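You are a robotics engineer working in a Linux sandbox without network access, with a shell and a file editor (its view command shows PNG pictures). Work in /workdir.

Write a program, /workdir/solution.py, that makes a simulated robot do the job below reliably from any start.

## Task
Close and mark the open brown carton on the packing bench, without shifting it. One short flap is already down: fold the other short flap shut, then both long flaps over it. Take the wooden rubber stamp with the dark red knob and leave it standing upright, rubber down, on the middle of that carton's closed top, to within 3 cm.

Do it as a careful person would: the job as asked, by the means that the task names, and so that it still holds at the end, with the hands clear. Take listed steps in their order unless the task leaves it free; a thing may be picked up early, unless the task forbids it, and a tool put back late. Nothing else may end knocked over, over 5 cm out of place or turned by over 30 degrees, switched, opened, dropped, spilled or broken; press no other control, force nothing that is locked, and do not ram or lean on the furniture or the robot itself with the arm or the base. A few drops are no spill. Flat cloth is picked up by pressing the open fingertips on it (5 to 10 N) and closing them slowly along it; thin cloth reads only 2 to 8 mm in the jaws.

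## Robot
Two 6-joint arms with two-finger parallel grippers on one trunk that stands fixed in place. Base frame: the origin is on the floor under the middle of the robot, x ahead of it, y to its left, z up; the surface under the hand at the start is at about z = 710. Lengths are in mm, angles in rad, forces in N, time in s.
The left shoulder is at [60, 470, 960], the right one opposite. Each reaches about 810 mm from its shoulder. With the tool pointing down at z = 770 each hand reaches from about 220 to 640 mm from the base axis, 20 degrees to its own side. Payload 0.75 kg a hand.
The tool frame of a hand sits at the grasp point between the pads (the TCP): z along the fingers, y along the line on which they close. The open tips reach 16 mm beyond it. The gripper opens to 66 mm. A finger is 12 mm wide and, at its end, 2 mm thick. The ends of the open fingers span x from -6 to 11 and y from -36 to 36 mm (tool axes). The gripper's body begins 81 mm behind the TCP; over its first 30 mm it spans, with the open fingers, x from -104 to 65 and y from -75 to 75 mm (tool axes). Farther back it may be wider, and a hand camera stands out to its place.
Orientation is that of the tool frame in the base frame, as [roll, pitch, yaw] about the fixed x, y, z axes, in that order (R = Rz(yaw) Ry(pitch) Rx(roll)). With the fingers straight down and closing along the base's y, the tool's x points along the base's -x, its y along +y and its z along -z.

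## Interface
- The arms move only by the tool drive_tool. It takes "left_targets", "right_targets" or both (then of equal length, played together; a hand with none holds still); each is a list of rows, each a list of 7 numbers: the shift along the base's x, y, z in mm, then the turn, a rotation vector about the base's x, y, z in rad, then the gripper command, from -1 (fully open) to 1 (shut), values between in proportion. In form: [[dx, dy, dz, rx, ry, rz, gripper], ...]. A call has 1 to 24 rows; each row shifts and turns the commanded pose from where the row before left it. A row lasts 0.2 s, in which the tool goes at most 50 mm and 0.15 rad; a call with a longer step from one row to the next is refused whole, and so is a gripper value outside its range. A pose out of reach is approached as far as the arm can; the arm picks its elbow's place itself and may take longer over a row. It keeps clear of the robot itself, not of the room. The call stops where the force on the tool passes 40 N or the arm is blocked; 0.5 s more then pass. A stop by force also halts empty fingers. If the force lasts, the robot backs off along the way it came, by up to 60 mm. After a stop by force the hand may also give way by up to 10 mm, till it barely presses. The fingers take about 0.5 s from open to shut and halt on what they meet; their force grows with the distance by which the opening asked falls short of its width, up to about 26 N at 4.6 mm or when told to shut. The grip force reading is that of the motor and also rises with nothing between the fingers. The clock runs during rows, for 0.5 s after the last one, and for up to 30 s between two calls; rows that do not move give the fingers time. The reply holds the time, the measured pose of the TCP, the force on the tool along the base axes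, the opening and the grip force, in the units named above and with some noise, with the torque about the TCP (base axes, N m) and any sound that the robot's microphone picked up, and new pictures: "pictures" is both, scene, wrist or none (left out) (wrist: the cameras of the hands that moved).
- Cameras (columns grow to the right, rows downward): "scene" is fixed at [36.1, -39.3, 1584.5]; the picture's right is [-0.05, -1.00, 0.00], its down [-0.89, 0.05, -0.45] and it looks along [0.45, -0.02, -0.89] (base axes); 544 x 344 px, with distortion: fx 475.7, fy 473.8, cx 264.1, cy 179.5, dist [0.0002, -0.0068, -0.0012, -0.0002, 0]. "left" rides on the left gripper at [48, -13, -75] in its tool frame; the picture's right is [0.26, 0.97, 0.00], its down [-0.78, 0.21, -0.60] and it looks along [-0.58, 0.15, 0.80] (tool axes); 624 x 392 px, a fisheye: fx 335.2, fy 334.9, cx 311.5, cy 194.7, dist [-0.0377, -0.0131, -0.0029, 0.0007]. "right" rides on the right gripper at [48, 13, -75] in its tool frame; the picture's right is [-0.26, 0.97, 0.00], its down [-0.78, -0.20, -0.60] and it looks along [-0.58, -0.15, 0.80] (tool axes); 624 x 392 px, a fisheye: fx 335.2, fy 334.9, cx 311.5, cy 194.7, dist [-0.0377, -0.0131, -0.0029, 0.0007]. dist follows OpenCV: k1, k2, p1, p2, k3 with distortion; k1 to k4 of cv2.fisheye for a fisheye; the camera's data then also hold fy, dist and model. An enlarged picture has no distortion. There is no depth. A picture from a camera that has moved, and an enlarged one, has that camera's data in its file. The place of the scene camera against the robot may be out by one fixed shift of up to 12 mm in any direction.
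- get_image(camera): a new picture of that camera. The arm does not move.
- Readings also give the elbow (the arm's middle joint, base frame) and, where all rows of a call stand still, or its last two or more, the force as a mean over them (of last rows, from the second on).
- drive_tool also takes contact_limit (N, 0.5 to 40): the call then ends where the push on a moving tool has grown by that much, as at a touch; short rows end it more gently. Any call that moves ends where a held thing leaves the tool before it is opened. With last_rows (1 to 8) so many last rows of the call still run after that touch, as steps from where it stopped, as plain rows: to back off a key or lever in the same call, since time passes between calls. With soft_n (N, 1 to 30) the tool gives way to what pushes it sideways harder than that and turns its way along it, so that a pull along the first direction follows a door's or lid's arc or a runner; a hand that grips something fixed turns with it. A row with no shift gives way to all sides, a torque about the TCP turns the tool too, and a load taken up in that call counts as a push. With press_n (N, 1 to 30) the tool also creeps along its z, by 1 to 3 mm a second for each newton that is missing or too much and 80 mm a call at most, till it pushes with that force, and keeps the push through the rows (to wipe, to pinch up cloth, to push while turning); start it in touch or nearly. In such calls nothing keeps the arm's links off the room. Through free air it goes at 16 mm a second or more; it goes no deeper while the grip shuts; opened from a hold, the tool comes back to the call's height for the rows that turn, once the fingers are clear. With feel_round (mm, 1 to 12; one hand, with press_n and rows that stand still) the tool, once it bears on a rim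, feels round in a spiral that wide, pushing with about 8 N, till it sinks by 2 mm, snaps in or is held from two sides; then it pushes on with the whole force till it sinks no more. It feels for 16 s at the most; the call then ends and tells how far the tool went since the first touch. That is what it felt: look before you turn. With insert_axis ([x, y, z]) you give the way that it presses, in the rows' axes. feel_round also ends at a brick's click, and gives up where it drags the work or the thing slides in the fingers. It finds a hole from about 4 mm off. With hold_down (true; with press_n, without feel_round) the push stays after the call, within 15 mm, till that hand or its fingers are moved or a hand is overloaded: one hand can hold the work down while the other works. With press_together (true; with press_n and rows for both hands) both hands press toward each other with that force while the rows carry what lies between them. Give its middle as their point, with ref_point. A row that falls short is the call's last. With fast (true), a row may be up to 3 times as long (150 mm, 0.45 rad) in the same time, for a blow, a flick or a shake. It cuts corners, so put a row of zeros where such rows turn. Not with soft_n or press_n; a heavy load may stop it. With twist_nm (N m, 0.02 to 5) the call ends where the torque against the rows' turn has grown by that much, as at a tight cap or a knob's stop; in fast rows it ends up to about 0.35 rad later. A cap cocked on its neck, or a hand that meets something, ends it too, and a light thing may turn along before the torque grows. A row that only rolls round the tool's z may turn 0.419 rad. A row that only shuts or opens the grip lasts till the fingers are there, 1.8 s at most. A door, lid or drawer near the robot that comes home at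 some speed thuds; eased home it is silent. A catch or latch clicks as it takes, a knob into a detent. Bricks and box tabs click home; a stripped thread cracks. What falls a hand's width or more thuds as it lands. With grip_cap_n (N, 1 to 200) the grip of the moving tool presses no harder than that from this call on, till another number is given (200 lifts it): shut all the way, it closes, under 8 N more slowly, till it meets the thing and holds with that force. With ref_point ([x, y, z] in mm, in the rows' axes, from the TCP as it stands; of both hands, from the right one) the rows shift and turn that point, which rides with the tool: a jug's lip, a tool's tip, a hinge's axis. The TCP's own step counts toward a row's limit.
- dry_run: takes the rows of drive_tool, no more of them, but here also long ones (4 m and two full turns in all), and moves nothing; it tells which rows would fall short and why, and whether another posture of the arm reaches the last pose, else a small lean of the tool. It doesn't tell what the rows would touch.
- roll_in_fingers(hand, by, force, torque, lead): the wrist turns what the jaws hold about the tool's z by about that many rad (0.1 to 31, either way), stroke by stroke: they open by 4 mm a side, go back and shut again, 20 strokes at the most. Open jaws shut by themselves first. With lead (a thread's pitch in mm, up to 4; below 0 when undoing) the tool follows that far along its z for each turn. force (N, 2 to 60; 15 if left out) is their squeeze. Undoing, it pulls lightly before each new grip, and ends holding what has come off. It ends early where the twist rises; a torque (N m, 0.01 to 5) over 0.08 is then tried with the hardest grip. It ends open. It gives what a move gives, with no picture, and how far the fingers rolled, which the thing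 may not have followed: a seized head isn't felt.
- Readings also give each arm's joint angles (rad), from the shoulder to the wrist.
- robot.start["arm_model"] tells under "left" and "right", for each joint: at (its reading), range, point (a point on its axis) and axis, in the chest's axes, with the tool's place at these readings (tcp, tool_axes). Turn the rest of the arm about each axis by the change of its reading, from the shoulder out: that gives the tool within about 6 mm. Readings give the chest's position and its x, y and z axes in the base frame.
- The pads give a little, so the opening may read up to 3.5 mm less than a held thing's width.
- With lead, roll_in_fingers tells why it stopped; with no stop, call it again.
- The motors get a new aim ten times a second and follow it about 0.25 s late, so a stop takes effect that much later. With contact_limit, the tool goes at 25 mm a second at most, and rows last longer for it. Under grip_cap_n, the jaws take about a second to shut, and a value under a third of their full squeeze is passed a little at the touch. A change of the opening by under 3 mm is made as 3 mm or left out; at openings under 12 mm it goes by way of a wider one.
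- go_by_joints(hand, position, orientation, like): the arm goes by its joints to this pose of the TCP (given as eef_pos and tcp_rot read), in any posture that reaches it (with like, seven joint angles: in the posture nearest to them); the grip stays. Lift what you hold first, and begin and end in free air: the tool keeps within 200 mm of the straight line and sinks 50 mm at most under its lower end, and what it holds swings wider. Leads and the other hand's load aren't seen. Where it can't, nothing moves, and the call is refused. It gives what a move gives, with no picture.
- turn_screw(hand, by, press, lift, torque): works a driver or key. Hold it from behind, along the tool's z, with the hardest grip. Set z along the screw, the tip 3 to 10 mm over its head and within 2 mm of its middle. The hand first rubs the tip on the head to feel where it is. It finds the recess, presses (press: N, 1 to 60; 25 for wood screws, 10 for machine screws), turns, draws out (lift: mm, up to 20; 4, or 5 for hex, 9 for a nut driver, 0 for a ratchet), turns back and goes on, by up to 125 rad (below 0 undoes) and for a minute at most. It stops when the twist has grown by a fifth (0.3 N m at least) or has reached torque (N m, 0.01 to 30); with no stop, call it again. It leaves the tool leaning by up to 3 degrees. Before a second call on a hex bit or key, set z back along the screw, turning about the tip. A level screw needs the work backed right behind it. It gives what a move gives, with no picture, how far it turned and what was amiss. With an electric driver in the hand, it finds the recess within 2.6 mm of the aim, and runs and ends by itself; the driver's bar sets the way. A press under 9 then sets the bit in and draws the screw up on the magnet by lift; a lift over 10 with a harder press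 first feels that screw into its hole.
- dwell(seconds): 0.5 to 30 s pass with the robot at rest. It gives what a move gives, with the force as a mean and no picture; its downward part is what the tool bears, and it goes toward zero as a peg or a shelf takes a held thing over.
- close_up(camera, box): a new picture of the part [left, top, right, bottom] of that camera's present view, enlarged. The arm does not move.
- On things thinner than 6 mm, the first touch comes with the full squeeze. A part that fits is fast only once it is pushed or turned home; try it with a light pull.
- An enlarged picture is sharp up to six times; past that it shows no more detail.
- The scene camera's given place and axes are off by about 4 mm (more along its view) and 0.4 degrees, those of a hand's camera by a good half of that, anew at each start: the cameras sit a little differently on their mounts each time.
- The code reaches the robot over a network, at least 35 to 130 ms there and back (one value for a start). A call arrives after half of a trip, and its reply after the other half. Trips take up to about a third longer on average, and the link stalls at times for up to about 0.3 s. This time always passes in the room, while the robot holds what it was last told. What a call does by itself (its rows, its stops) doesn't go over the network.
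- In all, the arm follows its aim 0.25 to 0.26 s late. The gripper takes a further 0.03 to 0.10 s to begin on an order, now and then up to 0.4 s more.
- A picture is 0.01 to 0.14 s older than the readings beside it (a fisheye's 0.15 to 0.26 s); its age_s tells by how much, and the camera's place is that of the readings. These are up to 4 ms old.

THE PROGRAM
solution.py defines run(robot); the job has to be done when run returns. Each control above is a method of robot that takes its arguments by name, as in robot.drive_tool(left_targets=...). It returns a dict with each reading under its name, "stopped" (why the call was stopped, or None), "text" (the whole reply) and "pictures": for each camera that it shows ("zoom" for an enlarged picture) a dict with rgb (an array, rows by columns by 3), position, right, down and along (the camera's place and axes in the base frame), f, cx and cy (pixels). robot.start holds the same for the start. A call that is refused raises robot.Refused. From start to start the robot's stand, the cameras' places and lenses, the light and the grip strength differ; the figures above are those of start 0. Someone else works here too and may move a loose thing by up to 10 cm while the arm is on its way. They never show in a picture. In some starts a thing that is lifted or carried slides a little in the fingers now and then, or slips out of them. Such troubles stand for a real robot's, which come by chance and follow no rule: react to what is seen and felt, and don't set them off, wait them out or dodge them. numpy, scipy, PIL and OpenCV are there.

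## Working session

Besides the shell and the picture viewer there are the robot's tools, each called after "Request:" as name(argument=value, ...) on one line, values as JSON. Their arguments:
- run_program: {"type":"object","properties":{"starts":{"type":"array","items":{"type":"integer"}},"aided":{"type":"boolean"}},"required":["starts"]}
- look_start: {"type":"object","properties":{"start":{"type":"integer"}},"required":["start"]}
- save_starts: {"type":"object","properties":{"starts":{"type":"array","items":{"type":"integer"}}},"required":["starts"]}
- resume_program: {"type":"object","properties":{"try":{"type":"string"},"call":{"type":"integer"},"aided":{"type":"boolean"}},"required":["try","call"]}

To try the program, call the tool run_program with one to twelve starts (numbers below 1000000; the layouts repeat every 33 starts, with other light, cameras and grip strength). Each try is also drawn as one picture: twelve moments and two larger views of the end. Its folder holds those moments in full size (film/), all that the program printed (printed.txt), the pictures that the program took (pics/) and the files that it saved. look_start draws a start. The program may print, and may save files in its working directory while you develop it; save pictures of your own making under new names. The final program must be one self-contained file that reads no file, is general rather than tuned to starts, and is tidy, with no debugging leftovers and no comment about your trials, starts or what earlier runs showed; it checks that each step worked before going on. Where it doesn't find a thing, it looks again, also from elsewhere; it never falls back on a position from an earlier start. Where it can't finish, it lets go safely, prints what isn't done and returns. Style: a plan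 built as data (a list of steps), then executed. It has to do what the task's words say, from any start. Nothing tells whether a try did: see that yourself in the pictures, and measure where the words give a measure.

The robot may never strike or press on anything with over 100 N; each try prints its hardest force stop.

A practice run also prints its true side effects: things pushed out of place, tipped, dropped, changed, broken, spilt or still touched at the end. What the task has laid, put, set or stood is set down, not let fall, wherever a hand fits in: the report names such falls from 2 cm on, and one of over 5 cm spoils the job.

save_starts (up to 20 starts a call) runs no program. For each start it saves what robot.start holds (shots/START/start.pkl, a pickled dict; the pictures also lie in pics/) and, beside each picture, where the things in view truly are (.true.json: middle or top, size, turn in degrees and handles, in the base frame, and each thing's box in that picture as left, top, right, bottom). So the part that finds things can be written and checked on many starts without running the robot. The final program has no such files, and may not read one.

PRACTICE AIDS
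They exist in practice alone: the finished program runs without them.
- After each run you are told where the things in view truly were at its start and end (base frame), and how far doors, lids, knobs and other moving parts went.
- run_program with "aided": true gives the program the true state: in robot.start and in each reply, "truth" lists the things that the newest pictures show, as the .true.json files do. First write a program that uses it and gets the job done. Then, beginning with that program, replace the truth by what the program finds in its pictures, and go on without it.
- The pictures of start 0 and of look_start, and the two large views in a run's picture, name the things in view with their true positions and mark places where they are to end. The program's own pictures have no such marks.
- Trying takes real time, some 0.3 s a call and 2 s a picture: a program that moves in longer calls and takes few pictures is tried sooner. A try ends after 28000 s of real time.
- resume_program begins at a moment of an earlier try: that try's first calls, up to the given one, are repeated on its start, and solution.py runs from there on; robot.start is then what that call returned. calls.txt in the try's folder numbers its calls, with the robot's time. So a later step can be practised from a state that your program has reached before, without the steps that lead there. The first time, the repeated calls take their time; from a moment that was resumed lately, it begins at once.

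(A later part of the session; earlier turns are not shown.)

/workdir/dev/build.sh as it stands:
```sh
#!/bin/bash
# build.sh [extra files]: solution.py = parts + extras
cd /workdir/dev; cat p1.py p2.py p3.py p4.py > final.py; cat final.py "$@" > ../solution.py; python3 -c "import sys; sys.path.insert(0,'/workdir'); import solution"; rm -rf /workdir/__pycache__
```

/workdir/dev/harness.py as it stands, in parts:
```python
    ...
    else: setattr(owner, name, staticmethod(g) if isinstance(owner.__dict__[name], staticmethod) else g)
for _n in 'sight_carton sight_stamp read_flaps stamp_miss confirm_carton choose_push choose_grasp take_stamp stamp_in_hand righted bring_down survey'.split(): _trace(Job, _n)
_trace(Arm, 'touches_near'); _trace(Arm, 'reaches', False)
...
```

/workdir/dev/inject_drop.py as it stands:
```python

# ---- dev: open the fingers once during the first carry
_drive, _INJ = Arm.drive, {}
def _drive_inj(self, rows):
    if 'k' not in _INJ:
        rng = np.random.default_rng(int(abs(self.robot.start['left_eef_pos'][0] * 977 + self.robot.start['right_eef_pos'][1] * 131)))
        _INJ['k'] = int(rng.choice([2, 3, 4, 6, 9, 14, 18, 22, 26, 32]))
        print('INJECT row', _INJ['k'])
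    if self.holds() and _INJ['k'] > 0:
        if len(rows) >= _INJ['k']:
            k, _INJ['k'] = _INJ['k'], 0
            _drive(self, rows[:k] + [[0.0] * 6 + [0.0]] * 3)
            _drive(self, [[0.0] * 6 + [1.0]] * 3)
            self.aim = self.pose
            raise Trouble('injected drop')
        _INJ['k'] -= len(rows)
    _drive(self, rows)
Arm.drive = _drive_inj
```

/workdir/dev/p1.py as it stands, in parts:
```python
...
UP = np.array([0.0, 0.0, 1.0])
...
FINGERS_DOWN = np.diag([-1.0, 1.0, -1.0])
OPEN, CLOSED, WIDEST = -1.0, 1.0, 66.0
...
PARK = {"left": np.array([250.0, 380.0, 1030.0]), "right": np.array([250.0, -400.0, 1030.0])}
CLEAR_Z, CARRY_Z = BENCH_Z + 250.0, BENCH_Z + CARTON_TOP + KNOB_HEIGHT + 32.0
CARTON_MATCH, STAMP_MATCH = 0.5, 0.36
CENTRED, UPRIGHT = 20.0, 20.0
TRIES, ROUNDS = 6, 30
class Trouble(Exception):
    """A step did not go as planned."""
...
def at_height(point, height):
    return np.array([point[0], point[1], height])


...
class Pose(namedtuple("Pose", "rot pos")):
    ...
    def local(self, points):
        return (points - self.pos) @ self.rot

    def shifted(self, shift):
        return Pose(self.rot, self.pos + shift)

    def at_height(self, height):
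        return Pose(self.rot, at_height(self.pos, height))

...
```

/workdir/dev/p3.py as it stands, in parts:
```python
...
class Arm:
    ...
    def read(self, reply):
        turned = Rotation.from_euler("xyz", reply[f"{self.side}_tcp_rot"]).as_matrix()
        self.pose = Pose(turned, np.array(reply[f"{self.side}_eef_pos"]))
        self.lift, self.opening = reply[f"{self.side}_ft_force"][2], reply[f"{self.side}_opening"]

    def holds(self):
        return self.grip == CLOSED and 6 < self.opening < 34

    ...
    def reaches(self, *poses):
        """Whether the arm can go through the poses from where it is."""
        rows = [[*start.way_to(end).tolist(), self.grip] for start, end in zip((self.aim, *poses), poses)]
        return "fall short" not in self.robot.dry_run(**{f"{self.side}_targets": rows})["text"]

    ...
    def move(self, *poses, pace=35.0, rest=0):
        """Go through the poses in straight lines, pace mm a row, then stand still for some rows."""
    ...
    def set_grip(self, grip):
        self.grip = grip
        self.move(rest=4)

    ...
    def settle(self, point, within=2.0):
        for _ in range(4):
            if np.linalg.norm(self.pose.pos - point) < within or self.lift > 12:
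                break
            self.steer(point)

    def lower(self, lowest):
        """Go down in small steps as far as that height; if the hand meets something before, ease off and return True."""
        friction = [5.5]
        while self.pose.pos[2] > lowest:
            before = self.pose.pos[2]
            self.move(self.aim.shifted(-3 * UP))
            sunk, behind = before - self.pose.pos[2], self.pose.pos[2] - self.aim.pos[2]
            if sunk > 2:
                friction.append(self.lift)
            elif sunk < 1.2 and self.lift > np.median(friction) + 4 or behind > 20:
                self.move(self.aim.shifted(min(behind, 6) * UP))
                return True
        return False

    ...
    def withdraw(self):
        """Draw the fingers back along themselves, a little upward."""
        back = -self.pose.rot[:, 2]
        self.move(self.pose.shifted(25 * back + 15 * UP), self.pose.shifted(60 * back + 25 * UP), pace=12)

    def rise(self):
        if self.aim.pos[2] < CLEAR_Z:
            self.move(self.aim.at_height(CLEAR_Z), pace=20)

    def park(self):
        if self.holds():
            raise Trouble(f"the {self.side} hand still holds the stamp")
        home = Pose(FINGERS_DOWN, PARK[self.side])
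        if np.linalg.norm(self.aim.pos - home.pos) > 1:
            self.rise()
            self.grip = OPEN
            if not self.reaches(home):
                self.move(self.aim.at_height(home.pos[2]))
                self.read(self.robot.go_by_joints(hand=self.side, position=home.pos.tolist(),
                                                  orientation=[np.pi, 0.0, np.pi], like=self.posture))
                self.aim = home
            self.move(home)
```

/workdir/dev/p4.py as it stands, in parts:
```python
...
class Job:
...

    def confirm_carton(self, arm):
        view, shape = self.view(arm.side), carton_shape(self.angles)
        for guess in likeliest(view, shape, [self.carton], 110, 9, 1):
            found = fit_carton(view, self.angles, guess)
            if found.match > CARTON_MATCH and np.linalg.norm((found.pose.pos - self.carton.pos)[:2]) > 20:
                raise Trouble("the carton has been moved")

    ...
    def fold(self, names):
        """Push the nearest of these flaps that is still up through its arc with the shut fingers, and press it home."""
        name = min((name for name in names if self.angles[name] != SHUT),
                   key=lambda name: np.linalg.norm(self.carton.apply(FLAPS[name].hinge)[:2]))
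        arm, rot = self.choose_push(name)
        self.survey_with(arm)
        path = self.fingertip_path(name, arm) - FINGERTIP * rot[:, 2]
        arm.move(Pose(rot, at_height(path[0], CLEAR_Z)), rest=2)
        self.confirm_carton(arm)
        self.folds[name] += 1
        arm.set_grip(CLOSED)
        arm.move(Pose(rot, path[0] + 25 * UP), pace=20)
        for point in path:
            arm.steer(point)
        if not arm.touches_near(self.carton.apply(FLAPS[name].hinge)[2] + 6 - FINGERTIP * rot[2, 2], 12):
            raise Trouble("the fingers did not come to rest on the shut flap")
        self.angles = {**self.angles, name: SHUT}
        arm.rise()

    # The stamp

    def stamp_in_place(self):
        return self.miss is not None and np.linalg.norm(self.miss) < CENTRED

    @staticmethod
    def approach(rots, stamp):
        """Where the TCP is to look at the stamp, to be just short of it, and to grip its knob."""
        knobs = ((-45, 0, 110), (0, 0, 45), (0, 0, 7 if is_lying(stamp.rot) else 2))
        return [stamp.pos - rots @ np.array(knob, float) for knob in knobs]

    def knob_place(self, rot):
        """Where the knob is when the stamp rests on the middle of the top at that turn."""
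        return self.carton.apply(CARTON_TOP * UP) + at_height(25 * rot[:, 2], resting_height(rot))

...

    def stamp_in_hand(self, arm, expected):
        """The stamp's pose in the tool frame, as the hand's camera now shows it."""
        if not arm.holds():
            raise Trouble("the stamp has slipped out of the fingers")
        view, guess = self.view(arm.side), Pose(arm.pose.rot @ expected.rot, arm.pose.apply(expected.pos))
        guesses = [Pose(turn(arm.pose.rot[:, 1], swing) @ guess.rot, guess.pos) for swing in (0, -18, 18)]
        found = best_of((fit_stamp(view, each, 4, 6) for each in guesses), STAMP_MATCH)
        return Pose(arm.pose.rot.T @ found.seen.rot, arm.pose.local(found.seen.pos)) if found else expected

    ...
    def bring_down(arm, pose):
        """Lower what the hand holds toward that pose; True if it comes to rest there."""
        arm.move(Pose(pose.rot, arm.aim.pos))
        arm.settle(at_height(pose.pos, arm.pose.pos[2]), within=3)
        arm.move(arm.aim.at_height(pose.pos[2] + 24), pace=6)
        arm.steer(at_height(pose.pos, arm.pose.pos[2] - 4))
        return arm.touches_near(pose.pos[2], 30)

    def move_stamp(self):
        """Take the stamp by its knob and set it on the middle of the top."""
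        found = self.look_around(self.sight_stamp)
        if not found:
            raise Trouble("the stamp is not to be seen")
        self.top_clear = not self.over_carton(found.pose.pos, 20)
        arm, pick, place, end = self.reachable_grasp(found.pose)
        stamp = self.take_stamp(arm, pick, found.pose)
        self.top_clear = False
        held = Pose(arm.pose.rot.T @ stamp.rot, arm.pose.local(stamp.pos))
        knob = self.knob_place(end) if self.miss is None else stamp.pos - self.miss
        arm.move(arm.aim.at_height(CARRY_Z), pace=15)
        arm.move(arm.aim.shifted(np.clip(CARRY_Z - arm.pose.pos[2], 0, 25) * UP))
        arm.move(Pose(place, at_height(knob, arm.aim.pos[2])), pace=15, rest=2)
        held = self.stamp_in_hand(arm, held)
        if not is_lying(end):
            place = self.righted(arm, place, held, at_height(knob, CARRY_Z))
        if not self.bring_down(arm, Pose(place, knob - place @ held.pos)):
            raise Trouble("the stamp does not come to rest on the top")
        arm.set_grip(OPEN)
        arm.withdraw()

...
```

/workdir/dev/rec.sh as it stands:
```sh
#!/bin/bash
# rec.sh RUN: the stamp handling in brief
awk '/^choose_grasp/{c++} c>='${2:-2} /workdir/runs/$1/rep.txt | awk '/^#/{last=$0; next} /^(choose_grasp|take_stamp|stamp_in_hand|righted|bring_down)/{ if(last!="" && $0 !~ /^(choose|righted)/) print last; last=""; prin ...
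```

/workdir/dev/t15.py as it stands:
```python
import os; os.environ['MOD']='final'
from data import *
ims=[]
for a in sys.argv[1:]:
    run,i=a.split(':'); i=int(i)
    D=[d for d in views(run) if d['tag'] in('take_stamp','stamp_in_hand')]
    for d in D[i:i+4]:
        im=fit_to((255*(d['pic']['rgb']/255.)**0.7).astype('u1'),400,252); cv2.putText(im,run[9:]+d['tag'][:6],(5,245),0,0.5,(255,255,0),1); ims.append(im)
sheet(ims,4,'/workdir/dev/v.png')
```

```bash
cd /workdir/dev; python3 - <<'E'
p=open('p3.py').read()
old=p[p.index('            sunk, behind = '):p.index('        return False')]
new='''            sunk = before - self.pose.pos[2]
            if self.lift > np.median(friction) + (4 if sunk < 1.2 else 12):
                self.move(self.aim.shifted(5 * UP))
                return True
            if sunk > 2:
                friction.append(self.lift)
'''
p=p.replace(old,new)
old=p[p.index('        home = Pose(FINGERS_DOWN'):]
new='''        home = Pose(FINGERS_DOWN, PARK[self.side])
        if np.linalg.norm(self.aim.pos - home.pos) < 1:
            return
        self.rise()
        self.grip = OPEN
        for pose in (home, self.aim.at_height(home.pos[2])):
            if self.reaches(pose):
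                self.move(pose)
                break
        if np.linalg.norm(self.pose.pos - home.pos) > 15:
            self.read(self.robot.go_by_joints(hand=self.side, position=home.pos.tolist(), orientation=[np.pi, 0.0, np.pi],
                                              like=self.posture))
            self.aim = home


'''
p=p.replace(old,new)
open('p3.py','w').write(p)

p=open('p4.py').read()
p=p.replace(p[p.index('    def stamp_in_hand('):p.index('    @staticmethod\n    def bring_down')],'')
p=p.replace('''    def confirm_carton(self, arm):''','''    def confirm_carton(self, arm, leeway):''').replace('''self.carton.pos)[:2]) > 20:
                raise Trouble("the carton has been moved")''','''self.carton.pos)[:2]) > leeway:
                raise Trouble("the carton has been moved")''').replace("        self.confirm_carton(arm)\n","        self.confirm_carton(arm, 20)\n")
old=p[p.index('        held = Pose(arm.pose.rot.T @ stamp.rot'):p.index('        arm.set_grip(OPEN)\n        arm.withdraw()')]
new='''        offset = place @ arm.pose.local(stamp.pos)
        goal = Pose(place, (self.knob_place(end) if self.miss is None else stamp.pos - self.miss) - offset)
        arm.move(arm.aim.at_height(CARRY_Z), pace=15)
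        arm.move(arm.aim.shifted(np.clip(CARRY_Z - arm.pose.pos[2], 0, 25) * UP))
        arm.move(goal.at_height(arm.aim.pos[2]), pace=15, rest=2)
        if not arm.holds():
            raise Trouble("the stamp has slipped out of the fingers")
        self.confirm_carton(arm, 40)
        if not self.bring_down(arm, goal):
            raise Trouble("the stamp does not come to rest on the top")
'''
p=p.replace(old,new)
p=p.replace('''        arm.move(Pose(pose.rot, arm.aim.pos))
        arm.settle(at_height(pose.pos''','''        arm.settle(at_height(pose.pos''')
open('p4.py','w').write(p)
p=open('p1.py').read()
p=p.replace("CENTRED, UPRIGHT = 20.0, 20.0","CENTRED, UPRIGHT = 22.0, 20.0")
open('p1.py','w').write(p)
p=open('harness.py').read()
p=p.replace(" stamp_in_hand righted bring_down"," bring_down")
open('harness.py','w').write(p)
E
sed -n '/def take_stamp/,/# Ending/p' p4.py
```

```text
    def take_stamp(self, arm, rot, stamp):
        """Go to the knob in three stages, measuring it anew at each, and grip it. Returns where it was."""
        self.sights_tried.append(rot @ arm.sight)
        lookout = Pose(rot, self.approach(rot, stamp)[0])
        arm.move(lookout.no_lower_than(CLEAR_Z), lookout, pace=25, rest=2)
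        view = self.view(arm.side)
        guesses = likeliest(view, STAMP, [stamp.shifted(rise * UP) for rise in (-15, 0, 15)], 30, 3, 2)
        found = best_of((fit_stamp(view, guess, 6, (3, 3, 6)) for guess in guesses), STAMP_MATCH)
        spare = 16 if is_lying(stamp.rot) else 6
        for stage, rise in ((1, 0), (2, spare)):
            if not found:
                break
            point = self.approach(rot, found.pose)[stage] + rise * UP
            arm.steer(point, pace=12)
            arm.settle(point, within=4)
            arm.move(rest=1)
            found = best_of([fit_stamp(self.view(arm.side), found.pose, 4, (2, 2, 3))], STAMP_MATCH)
        if not found:
            raise Trouble("the stamp is not where it was")
        point = self.approach(rot, found.pose)[2]
        arm.settle(at_height(point, arm.pose.pos[2]))
        arm.lower(point[2] + (-8 if is_lying(stamp.rot) else 1))
        self.taken_from = arm.pose
        arm.set_grip(CLOSED)
        if not arm.holds():
            raise Trouble("the fingers missed the knob")
        return found.pose

    @staticmethod
    def bring_down(arm, pose):
        """Lower what the hand holds toward that pose; True if it comes to rest there."""
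        arm.settle(at_height(pose.pos, arm.pose.pos[2]), within=3)
        arm.move(arm.aim.at_height(pose.pos[2] + 24), pace=6)
        arm.steer(at_height(pose.pos, arm.pose.pos[2] - 4))
        return arm.touches_near(pose.pos[2], 30)

    def move_stamp(self):
        """Take the stamp by its knob and set it on the middle of the top."""
        found = self.look_around(self.sight_stamp)
        if not found:
            raise Trouble("the stamp is not to be seen")
        self.top_clear = not self.over_carton(found.pose.pos, 20)
        arm, pick, place, end = self.reachable_grasp(found.pose)
        stamp = self.take_stamp(arm, pick, found.pose)
        self.top_clear = False
        offset = place @ arm.pose.local(stamp.pos)
        goal = Pose(place, (self.knob_place(end) if self.miss is None else stamp.pos - self.miss) - offset)
        arm.move(arm.aim.at_height(CARRY_Z), pace=15)
        arm.move(arm.aim.shifted(np.clip(CARRY_Z - arm.pose.pos[2], 0, 25) * UP))
        arm.move(goal.at_height(arm.aim.pos[2]), pace=15, rest=2)
        if not arm.holds():
            raise Trouble("the stamp has slipped out of the fingers")
        self.confirm_carton(arm, 40)
        if not self.bring_down(arm, goal):
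            raise Trouble("the stamp does not come to rest on the top")
        arm.set_grip(OPEN)
        arm.withdraw()

    # Ending a step
```

```bash
cd /workdir/dev; ./build.sh harness.py inject_drop.py; grep -n "stamp_in_hand\|righted" rec.sh summ.py t15.py | cut -c1-80
```

```text
rec.sh:3:awk '/^choose_grasp/{c++} c>='${2:-2} /workdir/runs/$1/rep.txt | awk '/
t15.py:6:    D=[d for d in views(run) if d['tag'] in('take_stamp','stamp_in_hand
```

Request:
run_program(starts=[122,124,125,140,141,142,143,144], aided=true)

```text
start 122: the program ran to its end; ended at 314 s after 298 calls; force stops 0; side effects: none; picture: runs/015_start122/film.png
truly, at the start (base frame, mm): packing carton right flap middle [420.0, 16.0, 866.0], turned to 5.0 degrees (shut -90.0, open 60.0); packing carton back flap middle [479.0, 100.0, 870.0], turned to 4.0 degrees (shut -90.0, open 60.0); packing carton front flap middle [360.0, 100.0, 870.0], turned to 6.0 degrees (shut -90.0, open 60.0); rubber stamp middle [364.0, -148.0, 761.0], turned -90.0 degrees; packing carton middle [420.0, 100.0, 773.0], turned -90.0 degrees; packing carton left flap middle [420.0, 153.0, 837.0], turned to -90.0 degrees (shut -90.0, open 60.0); ink pad middle [400.0, -148.0, 718.0], turned -90.0 degrees; jar candle middle [420.0, 100.0, 761.0], turned -90.0 degrees
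truly, at the end (base frame, mm): packing carton right flap middle [420.0, 47.0, 837.0], turned to -90.0 degrees (shut -90.0, open 60.0); packing carton back flap middle [449.0, 100.0, 842.0], turned to -90.0 degrees (shut -90.0, open 60.0); packing carton front flap middle [391.0, 100.0, 842.0], turned to -90.0 degrees (shut -90.0, open 60.0); rubber stamp middle [427.0, 101.0, 881.0], turned -40.0 degrees; packing carton middle [420.0, 100.0, 773.0], turned -90.0 degrees; packing carton left flap middle [420.0, 154.0, 837.0], turned to -90.0 degrees (shut -90.0, open 60.0); ink pad middle [400.0, -148.0, 718.0], turned -91.0 degrees
truly, parts that move: packing carton right flap turns from -90 (shut) to 60 (open) degrees: 5 at the start, -90 to 5 on the way, -90 at the end; packing carton back flap turns from -90 (shut) to 60 (open) degrees: 4 at the start, -90 to 4.1 on the way, -90 at the end; packing carton front flap turns from -90 (shut) to 60 (open) degrees: 6 at the start, -90 to 6 on the way, -90 at the end; packing carton left flap turns from -90 (shut) to 60 (open) degrees: -90 at the start, -90 to -90 on the way, -90 at the end; sheet end turns from -120 (shut) to 120 (open) degrees: 0 at the start, 0 to 0 on the way, 0 at the end
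INJECT row 14
Setback: injected drop
Setback: the stamp is not where it was
Setback: the stamp is not where it was
The carton is shut, and the stamp stands 7 mm from the middle of its top.

start 124: the program ran to its end; ended at 296 s after 258 calls; force stops 1, the hardest at 40 N; side effects: none; picture: runs/015_start124/film.png
truly, at the start (base frame, mm): packing carton right flap middle [420.0, -34.0, 866.0], turned to 5.0 degrees (shut -90.0, open 60.0); packing carton back flap middle [479.0, 50.0, 870.0], turned to 4.0 degrees (shut -90.0, open 60.0); packing carton front flap middle [360.0, 50.0, 870.0], turned to 6.0 degrees (shut -90.0, open 60.0); rubber stamp middle [364.0, -198.0, 761.0], turned -90.0 degrees; packing carton middle [420.0, 50.0, 773.0], turned -90.0 degrees; packing carton left flap middle [420.0, 103.0, 837.0], turned to -90.0 degrees (shut -90.0, open 60.0); ink pad middle [400.0, -198.0, 718.0], turned -90.0 degrees; jar candle middle [420.0, 50.0, 761.0], turned -90.0 degrees
truly, at the end (base frame, mm): packing carton right flap middle [421.0, -3.0, 837.0], turned to -90.0 degrees (shut -90.0, open 60.0); packing carton back flap middle [450.0, 50.0, 842.0], turned to -90.0 degrees (shut -90.0, open 60.0); packing carton front flap middle [392.0, 50.0, 842.0], turned to -90.0 degrees (shut -90.0, open 60.0); rubber stamp middle [421.0, 50.0, 881.0], turned 54.0 degrees; packing carton middle [421.0, 50.0, 773.0], turned -90.0 degrees; packing carton left flap middle [420.0, 104.0, 837.0], turned to -90.0 degrees (shut -90.0, open 60.0); ink pad middle [400.0, -198.0, 718.0], turned -90.0 degrees
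truly, parts that move: packing carton right flap turns from -90 (shut) to 60 (open) degrees: 5 at the start, -90 to 5 on the way, -90 at the end; packing carton back flap turns from -90 (shut) to 60 (open) degrees: 4 at the start, -90 to 4.1 on the way, -90 at the end; packing carton front flap turns from -90 (shut) to 60 (open) degrees: 6 at the start, -90 to 6 on the way, -90 at the end; packing carton left flap turns from -90 (shut) to 60 (open) degrees: -90 at the start, -90 to -90 on the way, -90 at the end; sheet end turns from -120 (shut) to 120 (open) degrees: 0 at the start, 0 to 0 on the way, 0 at the end; sheet end turns from -120 (shut) to 120 (open) degrees: 0 at the start, 0 to 0 on the way, 0 at the end; sheet end turns from -120 (shut) to 120 (open) degrees: -0 at the start, -0 to -0 on the way, -0 at the end; sheet end turns from -120 (shut) to 120 (open) degrees: 0 at the start, 0 to 0 on the way, 0 at the end
INJECT row 26
Setback: injected drop
Setback: the right arm was stopped: stopped in row 10 (right hand): the force on the tool passed its limit at 40 N (the readings are from after the stop); the commanded pose is now the measured one
The carton is shut, and the stamp stands 2 mm from the middle of its top.

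start 125: the program ran to its end; ended at 221 s after 191 calls; force stops 0; side effects: none; picture: runs/015_start125/film.png
truly, at the start (base frame, mm): packing carton right flap middle [420.0, -35.0, 866.0], turned to 5.0 degrees (shut -90.0, open 60.0); packing carton back flap middle [479.0, 50.0, 870.0], turned to 4.0 degrees (shut -90.0, open 60.0); packing carton front flap middle [360.0, 50.0, 870.0], turned to 6.0 degrees (shut -90.0, open 60.0); rubber stamp middle [364.0, -198.0, 761.0], turned -90.0 degrees; packing carton middle [420.0, 50.0, 773.0], turned -90.0 degrees; packing carton left flap middle [420.0, 103.0, 837.0], turned to -90.0 degrees (shut -90.0, open 60.0); jar candle middle [420.0, 50.0, 761.0], turned -90.0 degrees; ink pad middle [400.0, -198.0, 718.0], turned -90.0 degrees
truly, at the end (base frame, mm): packing carton right flap middle [420.0, -3.0, 837.0], turned to -90.0 degrees (shut -90.0, open 60.0); packing carton back flap middle [449.0, 50.0, 842.0], turned to -90.0 degrees (shut -90.0, open 60.0); packing carton front flap middle [391.0, 50.0, 842.0], turned to -90.0 degrees (shut -90.0, open 60.0); rubber stamp middle [407.0, 58.0, 881.0], turned -81.0 degrees; packing carton middle [420.0, 50.0, 773.0], turned -90.0 degrees; packing carton left flap middle [420.0, 104.0, 837.0], turned to -90.0 degrees (shut -90.0, open 60.0); ink pad middle [398.0, -193.0, 718.0], turned -88.0 degrees
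truly, parts that move: packing carton right flap turns from -90 (shut) to 60 (open) degrees: 5 at the start, -90 to 5 on the way, -90 at the end; packing carton back flap turns from -90 (shut) to 60 (open) degrees: 4 at the start, -90 to 4.1 on the way, -90 at the end; packing carton front flap turns from -90 (shut) to 60 (open) degrees: 6 at the start, -90 to 6 on the way, -90 at the end; packing carton left flap turns from -90 (shut) to 60 (open) degrees: -90 at the start, -90 to -90 on the way, -90 at the end; sheet end turns from -120 (shut) to 120 (open) degrees: 0 at the start, 0 to 0 on the way, 0 at the end
INJECT row 6
Setback: injected drop
The carton is shut, and the stamp stands 14 mm from the middle of its top.

start 140: the program ran to its end; ended at 215 s after 197 calls; force stops 0; side effects: none; picture: runs/015_start140/film.png
truly, at the start (base frame, mm): packing carton right flap middle [420.0, -34.0, 866.0], turned to 5.0 degrees (shut -90.0, open 60.0); packing carton back flap middle [479.0, 50.0, 870.0], turned to 4.0 degrees (shut -90.0, open 60.0); packing carton front flap middle [360.0, 50.0, 870.0], turned to 6.0 degrees (shut -90.0, open 60.0); rubber stamp middle [364.0, -198.0, 761.0], turned -90.0 degrees; packing carton middle [420.0, 50.0, 773.0], turned -90.0 degrees; packing carton left flap middle [420.0, 103.0, 837.0], turned to -90.0 degrees (shut -90.0, open 60.0); ink pad middle [400.0, -198.0, 718.0], turned -90.0 degrees; jar candle middle [420.0, 50.0, 761.0], turned -90.0 degrees
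truly, at the end (base frame, mm): packing carton right flap middle [420.0, -3.0, 837.0], turned to -90.0 degrees (shut -90.0, open 60.0); packing carton back flap middle [449.0, 51.0, 842.0], turned to -90.0 degrees (shut -90.0, open 60.0); packing carton front flap middle [391.0, 51.0, 842.0], turned to -90.0 degrees (shut -90.0, open 60.0); rubber stamp middle [427.0, 55.0, 881.0], turned -21.0 degrees; packing carton middle [420.0, 51.0, 773.0], turned -90.0 degrees; packing carton left flap middle [420.0, 104.0, 837.0], turned to -90.0 degrees (shut -90.0, open 60.0); ink pad middle [400.0, -198.0, 718.0], turned -90.0 degrees
truly, parts that move: packing carton right flap turns from -90 (shut) to 60 (open) degrees: 5 at the start, -90 to 5 on the way, -90 at the end; packing carton back flap turns from -90 (shut) to 60 (open) degrees: 4 at the start, -90 to 4.1 on the way, -90 at the end; packing carton front flap turns from -90 (shut) to 60 (open) degrees: 6 at the start, -90 to 6 on the way, -90 at the end; packing carton left flap turns from -90 (shut) to 60 (open) degrees: -90 at the start, -90 to -90 on the way, -90 at the end; sheet end turns from -120 (shut) to 120 (open) degrees: 0 at the start, 0 to 0 on the way, 0 at the end
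INJECT row 3
Setback: injected drop
The carton is shut, and the stamp stands 10 mm from the middle of its top.

start 141: the program ran to its end; ended at 201 s after 193 calls; force stops 0; side effects: stamp tipped; stamp was dropped, not set down; picture: runs/015_start141/film.png
truly, at the start (base frame, mm): packing carton right flap middle [420.0, -85.0, 866.0], turned to 5.0 degrees (shut -90.0, open 60.0); packing carton back flap middle [479.0, 0.0, 870.0], turned to 4.0 degrees (shut -90.0, open 60.0); packing carton front flap middle [360.0, 0.0, 870.0], turned to 6.0 degrees (shut -90.0, open 60.0); rubber stamp middle [364.0, -248.0, 761.0], turned -90.0 degrees; packing carton middle [420.0, 0.0, 773.0], turned -90.0 degrees; packing carton left flap middle [420.0, 53.0, 837.0], turned to -90.0 degrees (shut -90.0, open 60.0); jar candle middle [420.0, 0.0, 761.0], turned -90.0 degrees; ink pad middle [400.0, -248.0, 718.0], turned -90.0 degrees
truly, at the end (base frame, mm): packing carton right flap middle [420.0, -53.0, 837.0], turned to -90.0 degrees (shut -90.0, open 60.0); packing carton back flap middle [449.0, 1.0, 842.0], turned to -90.0 degrees (shut -90.0, open 60.0); packing carton front flap middle [391.0, 1.0, 842.0], turned to -90.0 degrees (shut -90.0, open 60.0); rubber stamp middle [436.0, -130.0, 724.0], turned 20.0 degrees; packing carton middle [420.0, 1.0, 773.0], turned -90.0 degrees; ink pad middle [400.0, -254.0, 718.0], turned -90.0 degrees; packing carton left flap middle [421.0, 54.0, 837.0], turned to -90.0 degrees (shut -90.0, open 60.0); dispatch card middle [480.0, 550.0, 710.0], turned -87.0 degrees
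truly, parts that move: packing carton right flap turns from -90 (shut) to 60 (open) degrees: 5 at the start, -90 to 5 on the way, -90 at the end; packing carton back flap turns from -90 (shut) to 60 (open) degrees: 4 at the start, -90 to 4.1 on the way, -90 at the end; packing carton front flap turns from -90 (shut) to 60 (open) degrees: 6 at the start, -90 to 6 on the way, -90 at the end; packing carton left flap turns from -90 (shut) to 60 (open) degrees: -90 at the start, -90 to -90 on the way, -90 at the end
INJECT row 18
Setback: injected drop
Setback: no hand can take the stamp where it is
Setback: no hand can take the stamp where it is
Setback: no hand can take the stamp where it is
Setback: no hand can take the stamp where it is
Setback: no hand can take the stamp where it is
Not done: stand the stamp on the middle of the top

start 142: the program ran to its end; ended at 467 s after 430 calls; force stops 0; side effects: stamp tipped; stamp was dropped, not set down; picture: runs/015_start142/film.png
truly, at the start (base frame, mm): packing carton right flap middle [420.0, 15.0, 866.0], turned to 5.0 degrees (shut -90.0, open 60.0); packing carton back flap middle [479.0, 100.0, 870.0], turned to 4.0 degrees (shut -90.0, open 60.0); packing carton front flap middle [360.0, 100.0, 870.0], turned to 6.0 degrees (shut -90.0, open 60.0); rubber stamp middle [364.0, -148.0, 761.0], turned -90.0 degrees; packing carton middle [420.0, 100.0, 773.0], turned -90.0 degrees; packing carton left flap middle [420.0, 153.0, 837.0], turned to -90.0 degrees (shut -90.0, open 60.0); ink pad middle [400.0, -148.0, 718.0], turned -90.0 degrees; jar candle middle [420.0, 100.0, 761.0], turned -90.0 degrees
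truly, at the end (base frame, mm): packing carton right flap middle [420.0, 46.0, 837.0], turned to -90.0 degrees (shut -90.0, open 60.0); packing carton back flap middle [449.0, 100.0, 842.0], turned to -90.0 degrees (shut -90.0, open 60.0); packing carton front flap middle [391.0, 100.0, 842.0], turned to -90.0 degrees (shut -90.0, open 60.0); rubber stamp middle [319.0, -28.0, 724.0], turned -103.0 degrees; packing carton middle [420.0, 100.0, 773.0], turned -90.0 degrees; packing carton left flap middle [420.0, 153.0, 837.0], turned to -90.0 degrees (shut -90.0, open 60.0); ink pad middle [400.0, -149.0, 718.0], turned -90.0 degrees; jar candle middle [420.0, 100.0, 761.0], turned -90.0 degrees
truly, parts that move: packing carton right flap turns from -90 (shut) to 60 (open) degrees: 5 at the start, -90 to 5 on the way, -90 at the end; packing carton back flap turns from -90 (shut) to 60 (open) degrees: 4 at the start, -90 to 4.1 on the way, -90 at the end; packing carton front flap turns from -90 (shut) to 60 (open) degrees: 6 at the start, -90 to 6 on the way, -90 at the end; packing carton left flap turns from -90 (shut) to 60 (open) degrees: -90 at the start, -90 to -90 on the way, -90 at the end
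INJECT row 22
Setback: injected drop
Setback: no hand can take the stamp where it is
Setback: no hand can take the stamp where it is
Setback: no hand can take the stamp where it is
Setback: no hand can take the stamp where it is
Setback: no hand can take the stamp where it is
Not done: stand the stamp on the middle of the top

start 143: the program ran to its end; ended at 228 s after 199 calls; force stops 0; side effects: none; picture: runs/015_start143/film.png
truly, at the start (base frame, mm): packing carton right flap middle [420.0, -35.0, 866.0], turned to 5.0 degrees (shut -90.0, open 60.0); packing carton back flap middle [479.0, 50.0, 870.0], turned to 4.0 degrees (shut -90.0, open 60.0); packing carton front flap middle [360.0, 50.0, 870.0], turned to 6.0 degrees (shut -90.0, open 60.0); rubber stamp middle [364.0, -198.0, 761.0], turned -90.0 degrees; packing carton middle [420.0, 50.0, 773.0], turned -90.0 degrees; packing carton left flap middle [420.0, 103.0, 837.0], turned to -90.0 degrees (shut -90.0, open 60.0); jar candle middle [420.0, 50.0, 761.0], turned -90.0 degrees; ink pad middle [400.0, -198.0, 718.0], turned -90.0 degrees
truly, at the end (base frame, mm): packing carton right flap middle [421.0, -4.0, 837.0], turned to -90.0 degrees (shut -90.0, open 60.0); packing carton back flap middle [450.0, 50.0, 842.0], turned to -90.0 degrees (shut -90.0, open 60.0); packing carton front flap middle [392.0, 50.0, 842.0], turned to -90.0 degrees (shut -90.0, open 60.0); rubber stamp middle [434.0, 62.0, 881.0], turned -16.0 degrees; packing carton middle [421.0, 50.0, 773.0], turned -90.0 degrees; packing carton left flap middle [421.0, 103.0, 837.0], turned to -90.0 degrees (shut -90.0, open 60.0); ink pad middle [400.0, -198.0, 718.0], turned -90.0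 degrees
truly, parts that move: packing carton right flap turns from -90 (shut) to 60 (open) degrees: 5 at the start, -90 to 5 on the way, -90 at the end; packing carton back flap turns from -90 (shut) to 60 (open) degrees: 4 at the start, -90 to 4.1 on the way, -90 at the end; packing carton front flap turns from -90 (shut) to 60 (open) degrees: 6 at the start, -90 to 6 on the way, -90 at the end; packing carton left flap turns from -90 (shut) to 60 (open) degrees: -90 at the start, -90 to -90 on the way, -90 at the end
INJECT row 6
Setback: injected drop
The carton is shut, and the stamp stands 18 mm from the middle of its top.

start 144: the program ran to its end; ended at 290 s after 270 calls; force stops 0; side effects: none; picture: runs/015_start144/film.png
truly, at the start (base frame, mm): packing carton right flap middle [420.0, -85.0, 866.0], turned to 5.0 degrees (shut -90.0, open 60.0); packing carton back flap middle [479.0, 0.0, 870.0], turned to 4.0 degrees (shut -90.0, open 60.0); packing carton front flap middle [360.0, 0.0, 870.0], turned to 6.0 degrees (shut -90.0, open 60.0); rubber stamp middle [364.0, -248.0, 761.0], turned -90.0 degrees; packing carton middle [420.0, 0.0, 773.0], turned -90.0 degrees; packing carton left flap middle [420.0, 53.0, 837.0], turned to -90.0 degrees (shut -90.0, open 60.0); ink pad middle [400.0, -248.0, 718.0], turned -90.0 degrees; jar candle middle [420.0, 0.0, 761.0], turned -90.0 degrees
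truly, at the end (base frame, mm): packing carton right flap middle [423.0, -53.0, 837.0], turned to -90.0 degrees (shut -90.0, open 60.0); packing carton back flap middle [452.0, 0.0, 842.0], turned to -90.0 degrees (shut -90.0, open 60.0); packing carton front flap middle [394.0, 1.0, 842.0], turned to -90.0 degrees (shut -90.0, open 60.0); rubber stamp middle [411.0, 2.0, 881.0], turned 37.0 degrees; packing carton middle [423.0, 0.0, 773.0], turned -90.0 degrees; ink pad middle [400.0, -248.0, 718.0], turned -90.0 degrees; packing carton left flap middle [423.0, 54.0, 837.0], turned to -90.0 degrees (shut -90.0, open 60.0); dispatch card middle [480.0, 550.0, 710.0], turned -87.0 degrees
truly, parts that move: packing carton right flap turns from -90 (shut) to 60 (open) degrees: 5 at the start, -90 to 5 on the way, -90 at the end; packing carton back flap turns from -90 (shut) to 60 (open) degrees: 4 at the start, -90 to 4.1 on the way, -90 at the end; packing carton front flap turns from -90 (shut) to 60 (open) degrees: 6 at the start, -90 to 6 on the way, -90 at the end; packing carton left flap turns from -90 (shut) to 60 (open) degrees: -90 at the start, -90 to -90 on the way, -90 at the end
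INJECT row 3
Setback: injected drop
The carton is shut, and the stamp stands 11 mm from the middle of its top.
```

```bash
cd /workdir; for s in 141 142; do echo == $s; grep -n "^sight_stamp\|^choose_grasp\|^dry\|^go_by" runs/015_start$s/rep.txt | cut -c1-230 | head -24; done; echo == 124; grep -n -B8 -A3 "STOP" runs/015_start124/rep.txt | sed -E 's/b-?[0-9]+ f-?[0-9]+ l-?[0-9]+ r-?[0-9]+ C[^S]*//; s/\.0([],])/\1/g'| cut -c1-200; grep -c go_by runs/015*/rep.txt
```

```text
== 141
163:sight_stamp  scene -> Fit([ 364. -243. 787.8] yaw -180 tilt 0 s1.19 m0.84 sh1.00)
164:choose_grasp  Pose([ 364. -243. 787.8] z[ -1. 0. 100.])  -> right R(yaw -30 tilt 40 lean 150) R(yaw -90 tilt 40 lean 90) R(yaw 120 tilt 180 lean 0)
214:sight_stamp  scene -> Fit([ 428. -103.2 718.1] yaw 8 tilt 91 s0.96 m0.50 sh1.00)
215:choose_grasp TROUBLE no hand can take the stamp where it is
241:sight_stamp  scene -> Fit([ 427.9 -103.3 715.2] yaw 3 tilt 91 s0.86 m0.47 sh1.00)
242:choose_grasp TROUBLE no hand can take the stamp where it is
264:sight_stamp  scene -> Fit([ 428.6 -103.2 727.4] yaw -3 tilt 91 s0.90 m0.45 sh1.00)
265:choose_grasp TROUBLE no hand can take the stamp where it is
287:sight_stamp  scene -> Fit([ 428.6 -103. 727.3] yaw -38 tilt 91 s0.77 m0.38 sh1.00)
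288:choose_grasp TROUBLE no hand can take the stamp where it is
314:sight_stamp  scene -> Fit([ 428.7 -103. 728. ] yaw -72 tilt 91 s0.78 m0.40 sh1.00)
315:choose_grasp TROUBLE no hand can take the stamp where it is
== 142
184:sight_stamp  scene -> Fit([ 360. -152.1 789.4] yaw -179 tilt 0 s1.17 m0.82 sh1.00)
185:choose_grasp  Pose([ 360. -152.1 789.4] z[ -0. -0. 100.])  -> right R(yaw -40 tilt 56 lean 140) R(yaw -100 tilt 56 lean 80) R(yaw 120 tilt 180 lean 0)
219:go_by_joints
249:sight_stamp  scene -> Fit([291.4 -28.4 732.5] yaw 169 tilt 86 s0.85 m0.36 sh1.00)
250:choose_grasp  Pose([291.4 -28.4 732.5] z[-97. 22. 8.])  -> left R(yaw 167 tilt 34 lean -13) R(yaw -120 tilt 52 lean -120) R(yaw 60 tilt 180 lean 0)
263:dry left hand would fall short: row 3, 4 (row 3: the arm would meet the robot's body; short by 81.0 mm and 0.0 rad; another posture of the arm reaches the last pose)
265:choose_grasp  Pose([291.4 -28.4 732.5] z[-97. 22. 8.])  -> right R(yaw 167 tilt 38 lean -13) R(yaw 60 tilt 48 lean 60) R(yaw -120 tilt 180 lean 0)
280:dry right hand would fall short: row 3, 4 (row 3: the arm would meet the robot's body; short by 103.0 mm and 0.0 rad; another posture of the arm reaches the last pose)
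282:choose_grasp  Pose([291.4 -28.4 732.5] z[-97. 22. 8.])  -> left R(yaw -13 tilt 34 lean -13) R(yaw 60 tilt 52 lean -120) R(yaw 60 tilt 180 lean 0)
297:dry left hand would fall short: row 2, 3, 4 (row 2: the arm would meet the robot's body; short by 36.0 mm and 0.0 rad; another posture of the arm reaches the last pose)
299:choose_grasp  Pose([291.4 -28.4 732.5] z[-97. 22. 8.])  -> right R(yaw -13 tilt 30 lean -13) R(yaw -100 tilt 56 lean 80) R(yaw -100 tilt 180 lean 0)
314:dry right hand would fall short: row 2, 3, 4 (row 2: the arm would meet the robot's body; short by 31.0 mm and 0.0 rad; another posture of the arm reaches the last pose)
316:choose_grasp  Pose([291.4 -28.4 732.5] z[-97. 22. 8.])  -> right R(yaw 164 tilt 17 lean 22) R(yaw 90 tilt 72 lean 90) R(yaw -80 tilt 180 lean 0)
317:dry right hand would fall short: row 3, 4 (row 3: the arm would meet the robot's body; short by 48.0 mm and 0.0 rad; another posture of the arm reaches the last pose)
319:choose_grasp  Pose([291.4 -28.4 732.5] z[-97. 22. 8.])  -> left R(yaw 175 tilt 26 lean -59) R(yaw -120 tilt 68 lean -120) R(yaw 40 tilt 180 lean 0)
334:dry left hand would fall short: row 3, 4 (row 3: the arm would meet the robot's body; short by 50.0 mm and 0.0 rad; another posture of the arm reaches the last pose)
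336:choose_grasp  Pose([291.4 -28.4 732.5] z[-97. 22. 8.])  -> right R(yaw -19 tilt 24 lean 41) R(yaw -90 tilt 72 lean 90) R(yaw -70 tilt 180 lean 0)
351:dry right hand would fall short: row 2, 3, 4 (row 2: the arm would meet the robot's body; short by 6.0 mm and 0.0 rad; another posture of the arm reaches the last pose)
353:choose_grasp  Pose([291.4 -28.4 732.5] z[-97. 22. 8.])  -> right R(yaw -13 tilt 58 lean -13) R(yaw 28 tilt 58 lean 28) R(yaw 29 tilt 94 lean -152)
354:dry right hand would fall short: row 2, 3, 4 (row 2: the arm would meet the robot's body; short by 98.0 mm and 0.0 rad; another posture of the arm reaches the last pose)
356:choose_grasp TROUBLE no hand can take the stamp where it is
393:sight_stamp  scene -> Fit([291.9 -28.6 734.5] yaw 163 tilt 86 s0.85 m0.38 sh1.00)
394:choose_grasp  Pose([291.9 -28.6 734.5] z[-97. 21. 8.])  -> left R(yaw 167 tilt 34 lean -12) R(yaw -120 tilt 52 lean -120) R(yaw 60 tilt 180 lean 0)
407:dry left hand would fall short: row 3, 4 (row 3: the arm would meet the robot's body; short by 79.0 mm and 0.0 rad; another posture of the arm reaches the last pose)
== 124
248-fit_stamp -> Fit([ 349.6 -169.6 728. ] yaw -142 tilt 76 s0.26 m0.06 sh1.00)
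249-fit_stamp -> Fit([ 343.8 -143.2 728.4] yaw -116 tilt 109 s0.31 m0.11 sh1.00)
250-sight_stamp  scene -> Fit([515.8 -69.8 741.5] yaw 106 tilt 90 s0.82 m0.39 sh1.00)
251-choose_grasp  Pose([515.8 -69.8 741.5] z[97. 23. -0.])  -> right R(yaw 12 tilt 41 lean 101) R(yaw -180 tilt 92 lean -0) R(yaw 140 tilt 180 lean 0)
252-reaches -> True
253-#158 r 22 t182 [ 485.2 -149.4 828.7] F [4. 0.4 4.7] op 65.9 j [ 82. 50. 59. -19.]  S[491, -67, 724]/105/88
254-fit_stamp -> Fit([486.6 -65.7 690.2] yaw 7 tilt 86 s0.98 m0.51 sh1.00)
255-fit_stamp -> Fit([487.4 -66.7 691.1] yaw 4 tilt 85 s1.05 m0.54 sh1.00)
256:#160 r 10 t185 [ 495. -102.6 730.6] F [2.2 0.4 1.2] op 65.1 j [ 70. 53. 54. -19.] STOP row 10 (right hand): the force on the tool passed its limit at 40 S[491, -67, 724]/105/88
257-take_stamp TROUBLE the right arm was stopped: stopped in row 10 (right hand): the force on the tool passed its limit at 40 N (the readings are from after the stop); the commanded pose is now the m
258-#161 r 8 t188 [ 502.3 -141.5 787.3] F [17.6 9.2 -8.9] op 65.9 j [ 75. 50. 59. -17.]  S[491, -67, 724]/105/88
259-#162 r 8 t190 [ 508. -139.6 944.8] F [-2.3 0.2 -8.4] op 65.9 j [65. 43. 75. 0.]  S[491, -67, 724]/105/88
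runs/015_start122/rep.txt:2
runs/015_start124/rep.txt:1
runs/015_start125/rep.txt:1
runs/015_start140/rep.txt:2
runs/015_start141/rep.txt:0
runs/015_start142/rep.txt:1
runs/015_start143/rep.txt:2
runs/015_start144/rep.txt:0
```

View /workdir/runs/015_start141/film.png

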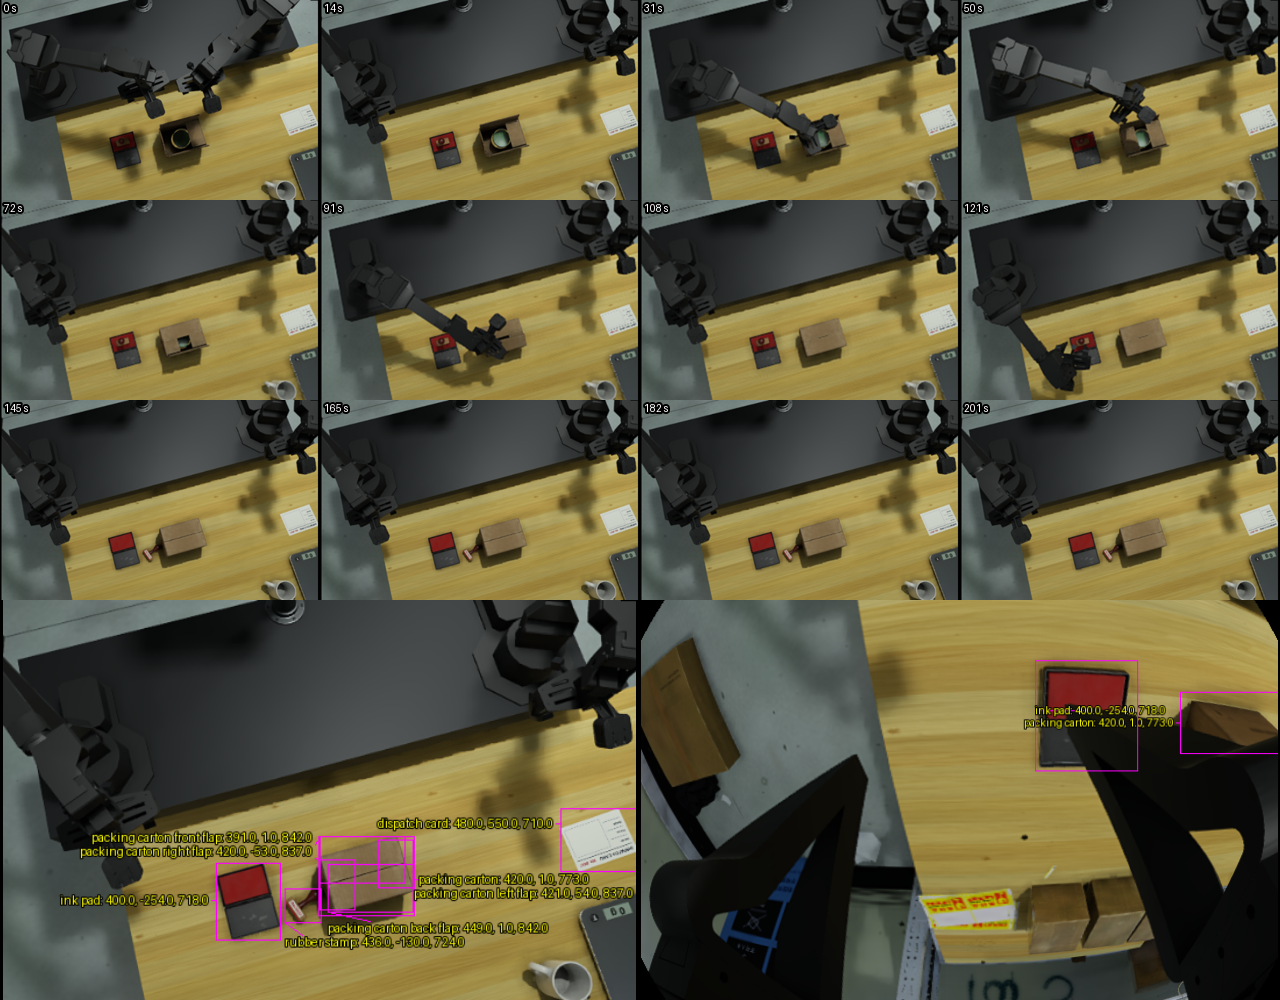

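```bash
cd /workdir/dev; ./build.sh harness.py
```

```text
(no output)
```

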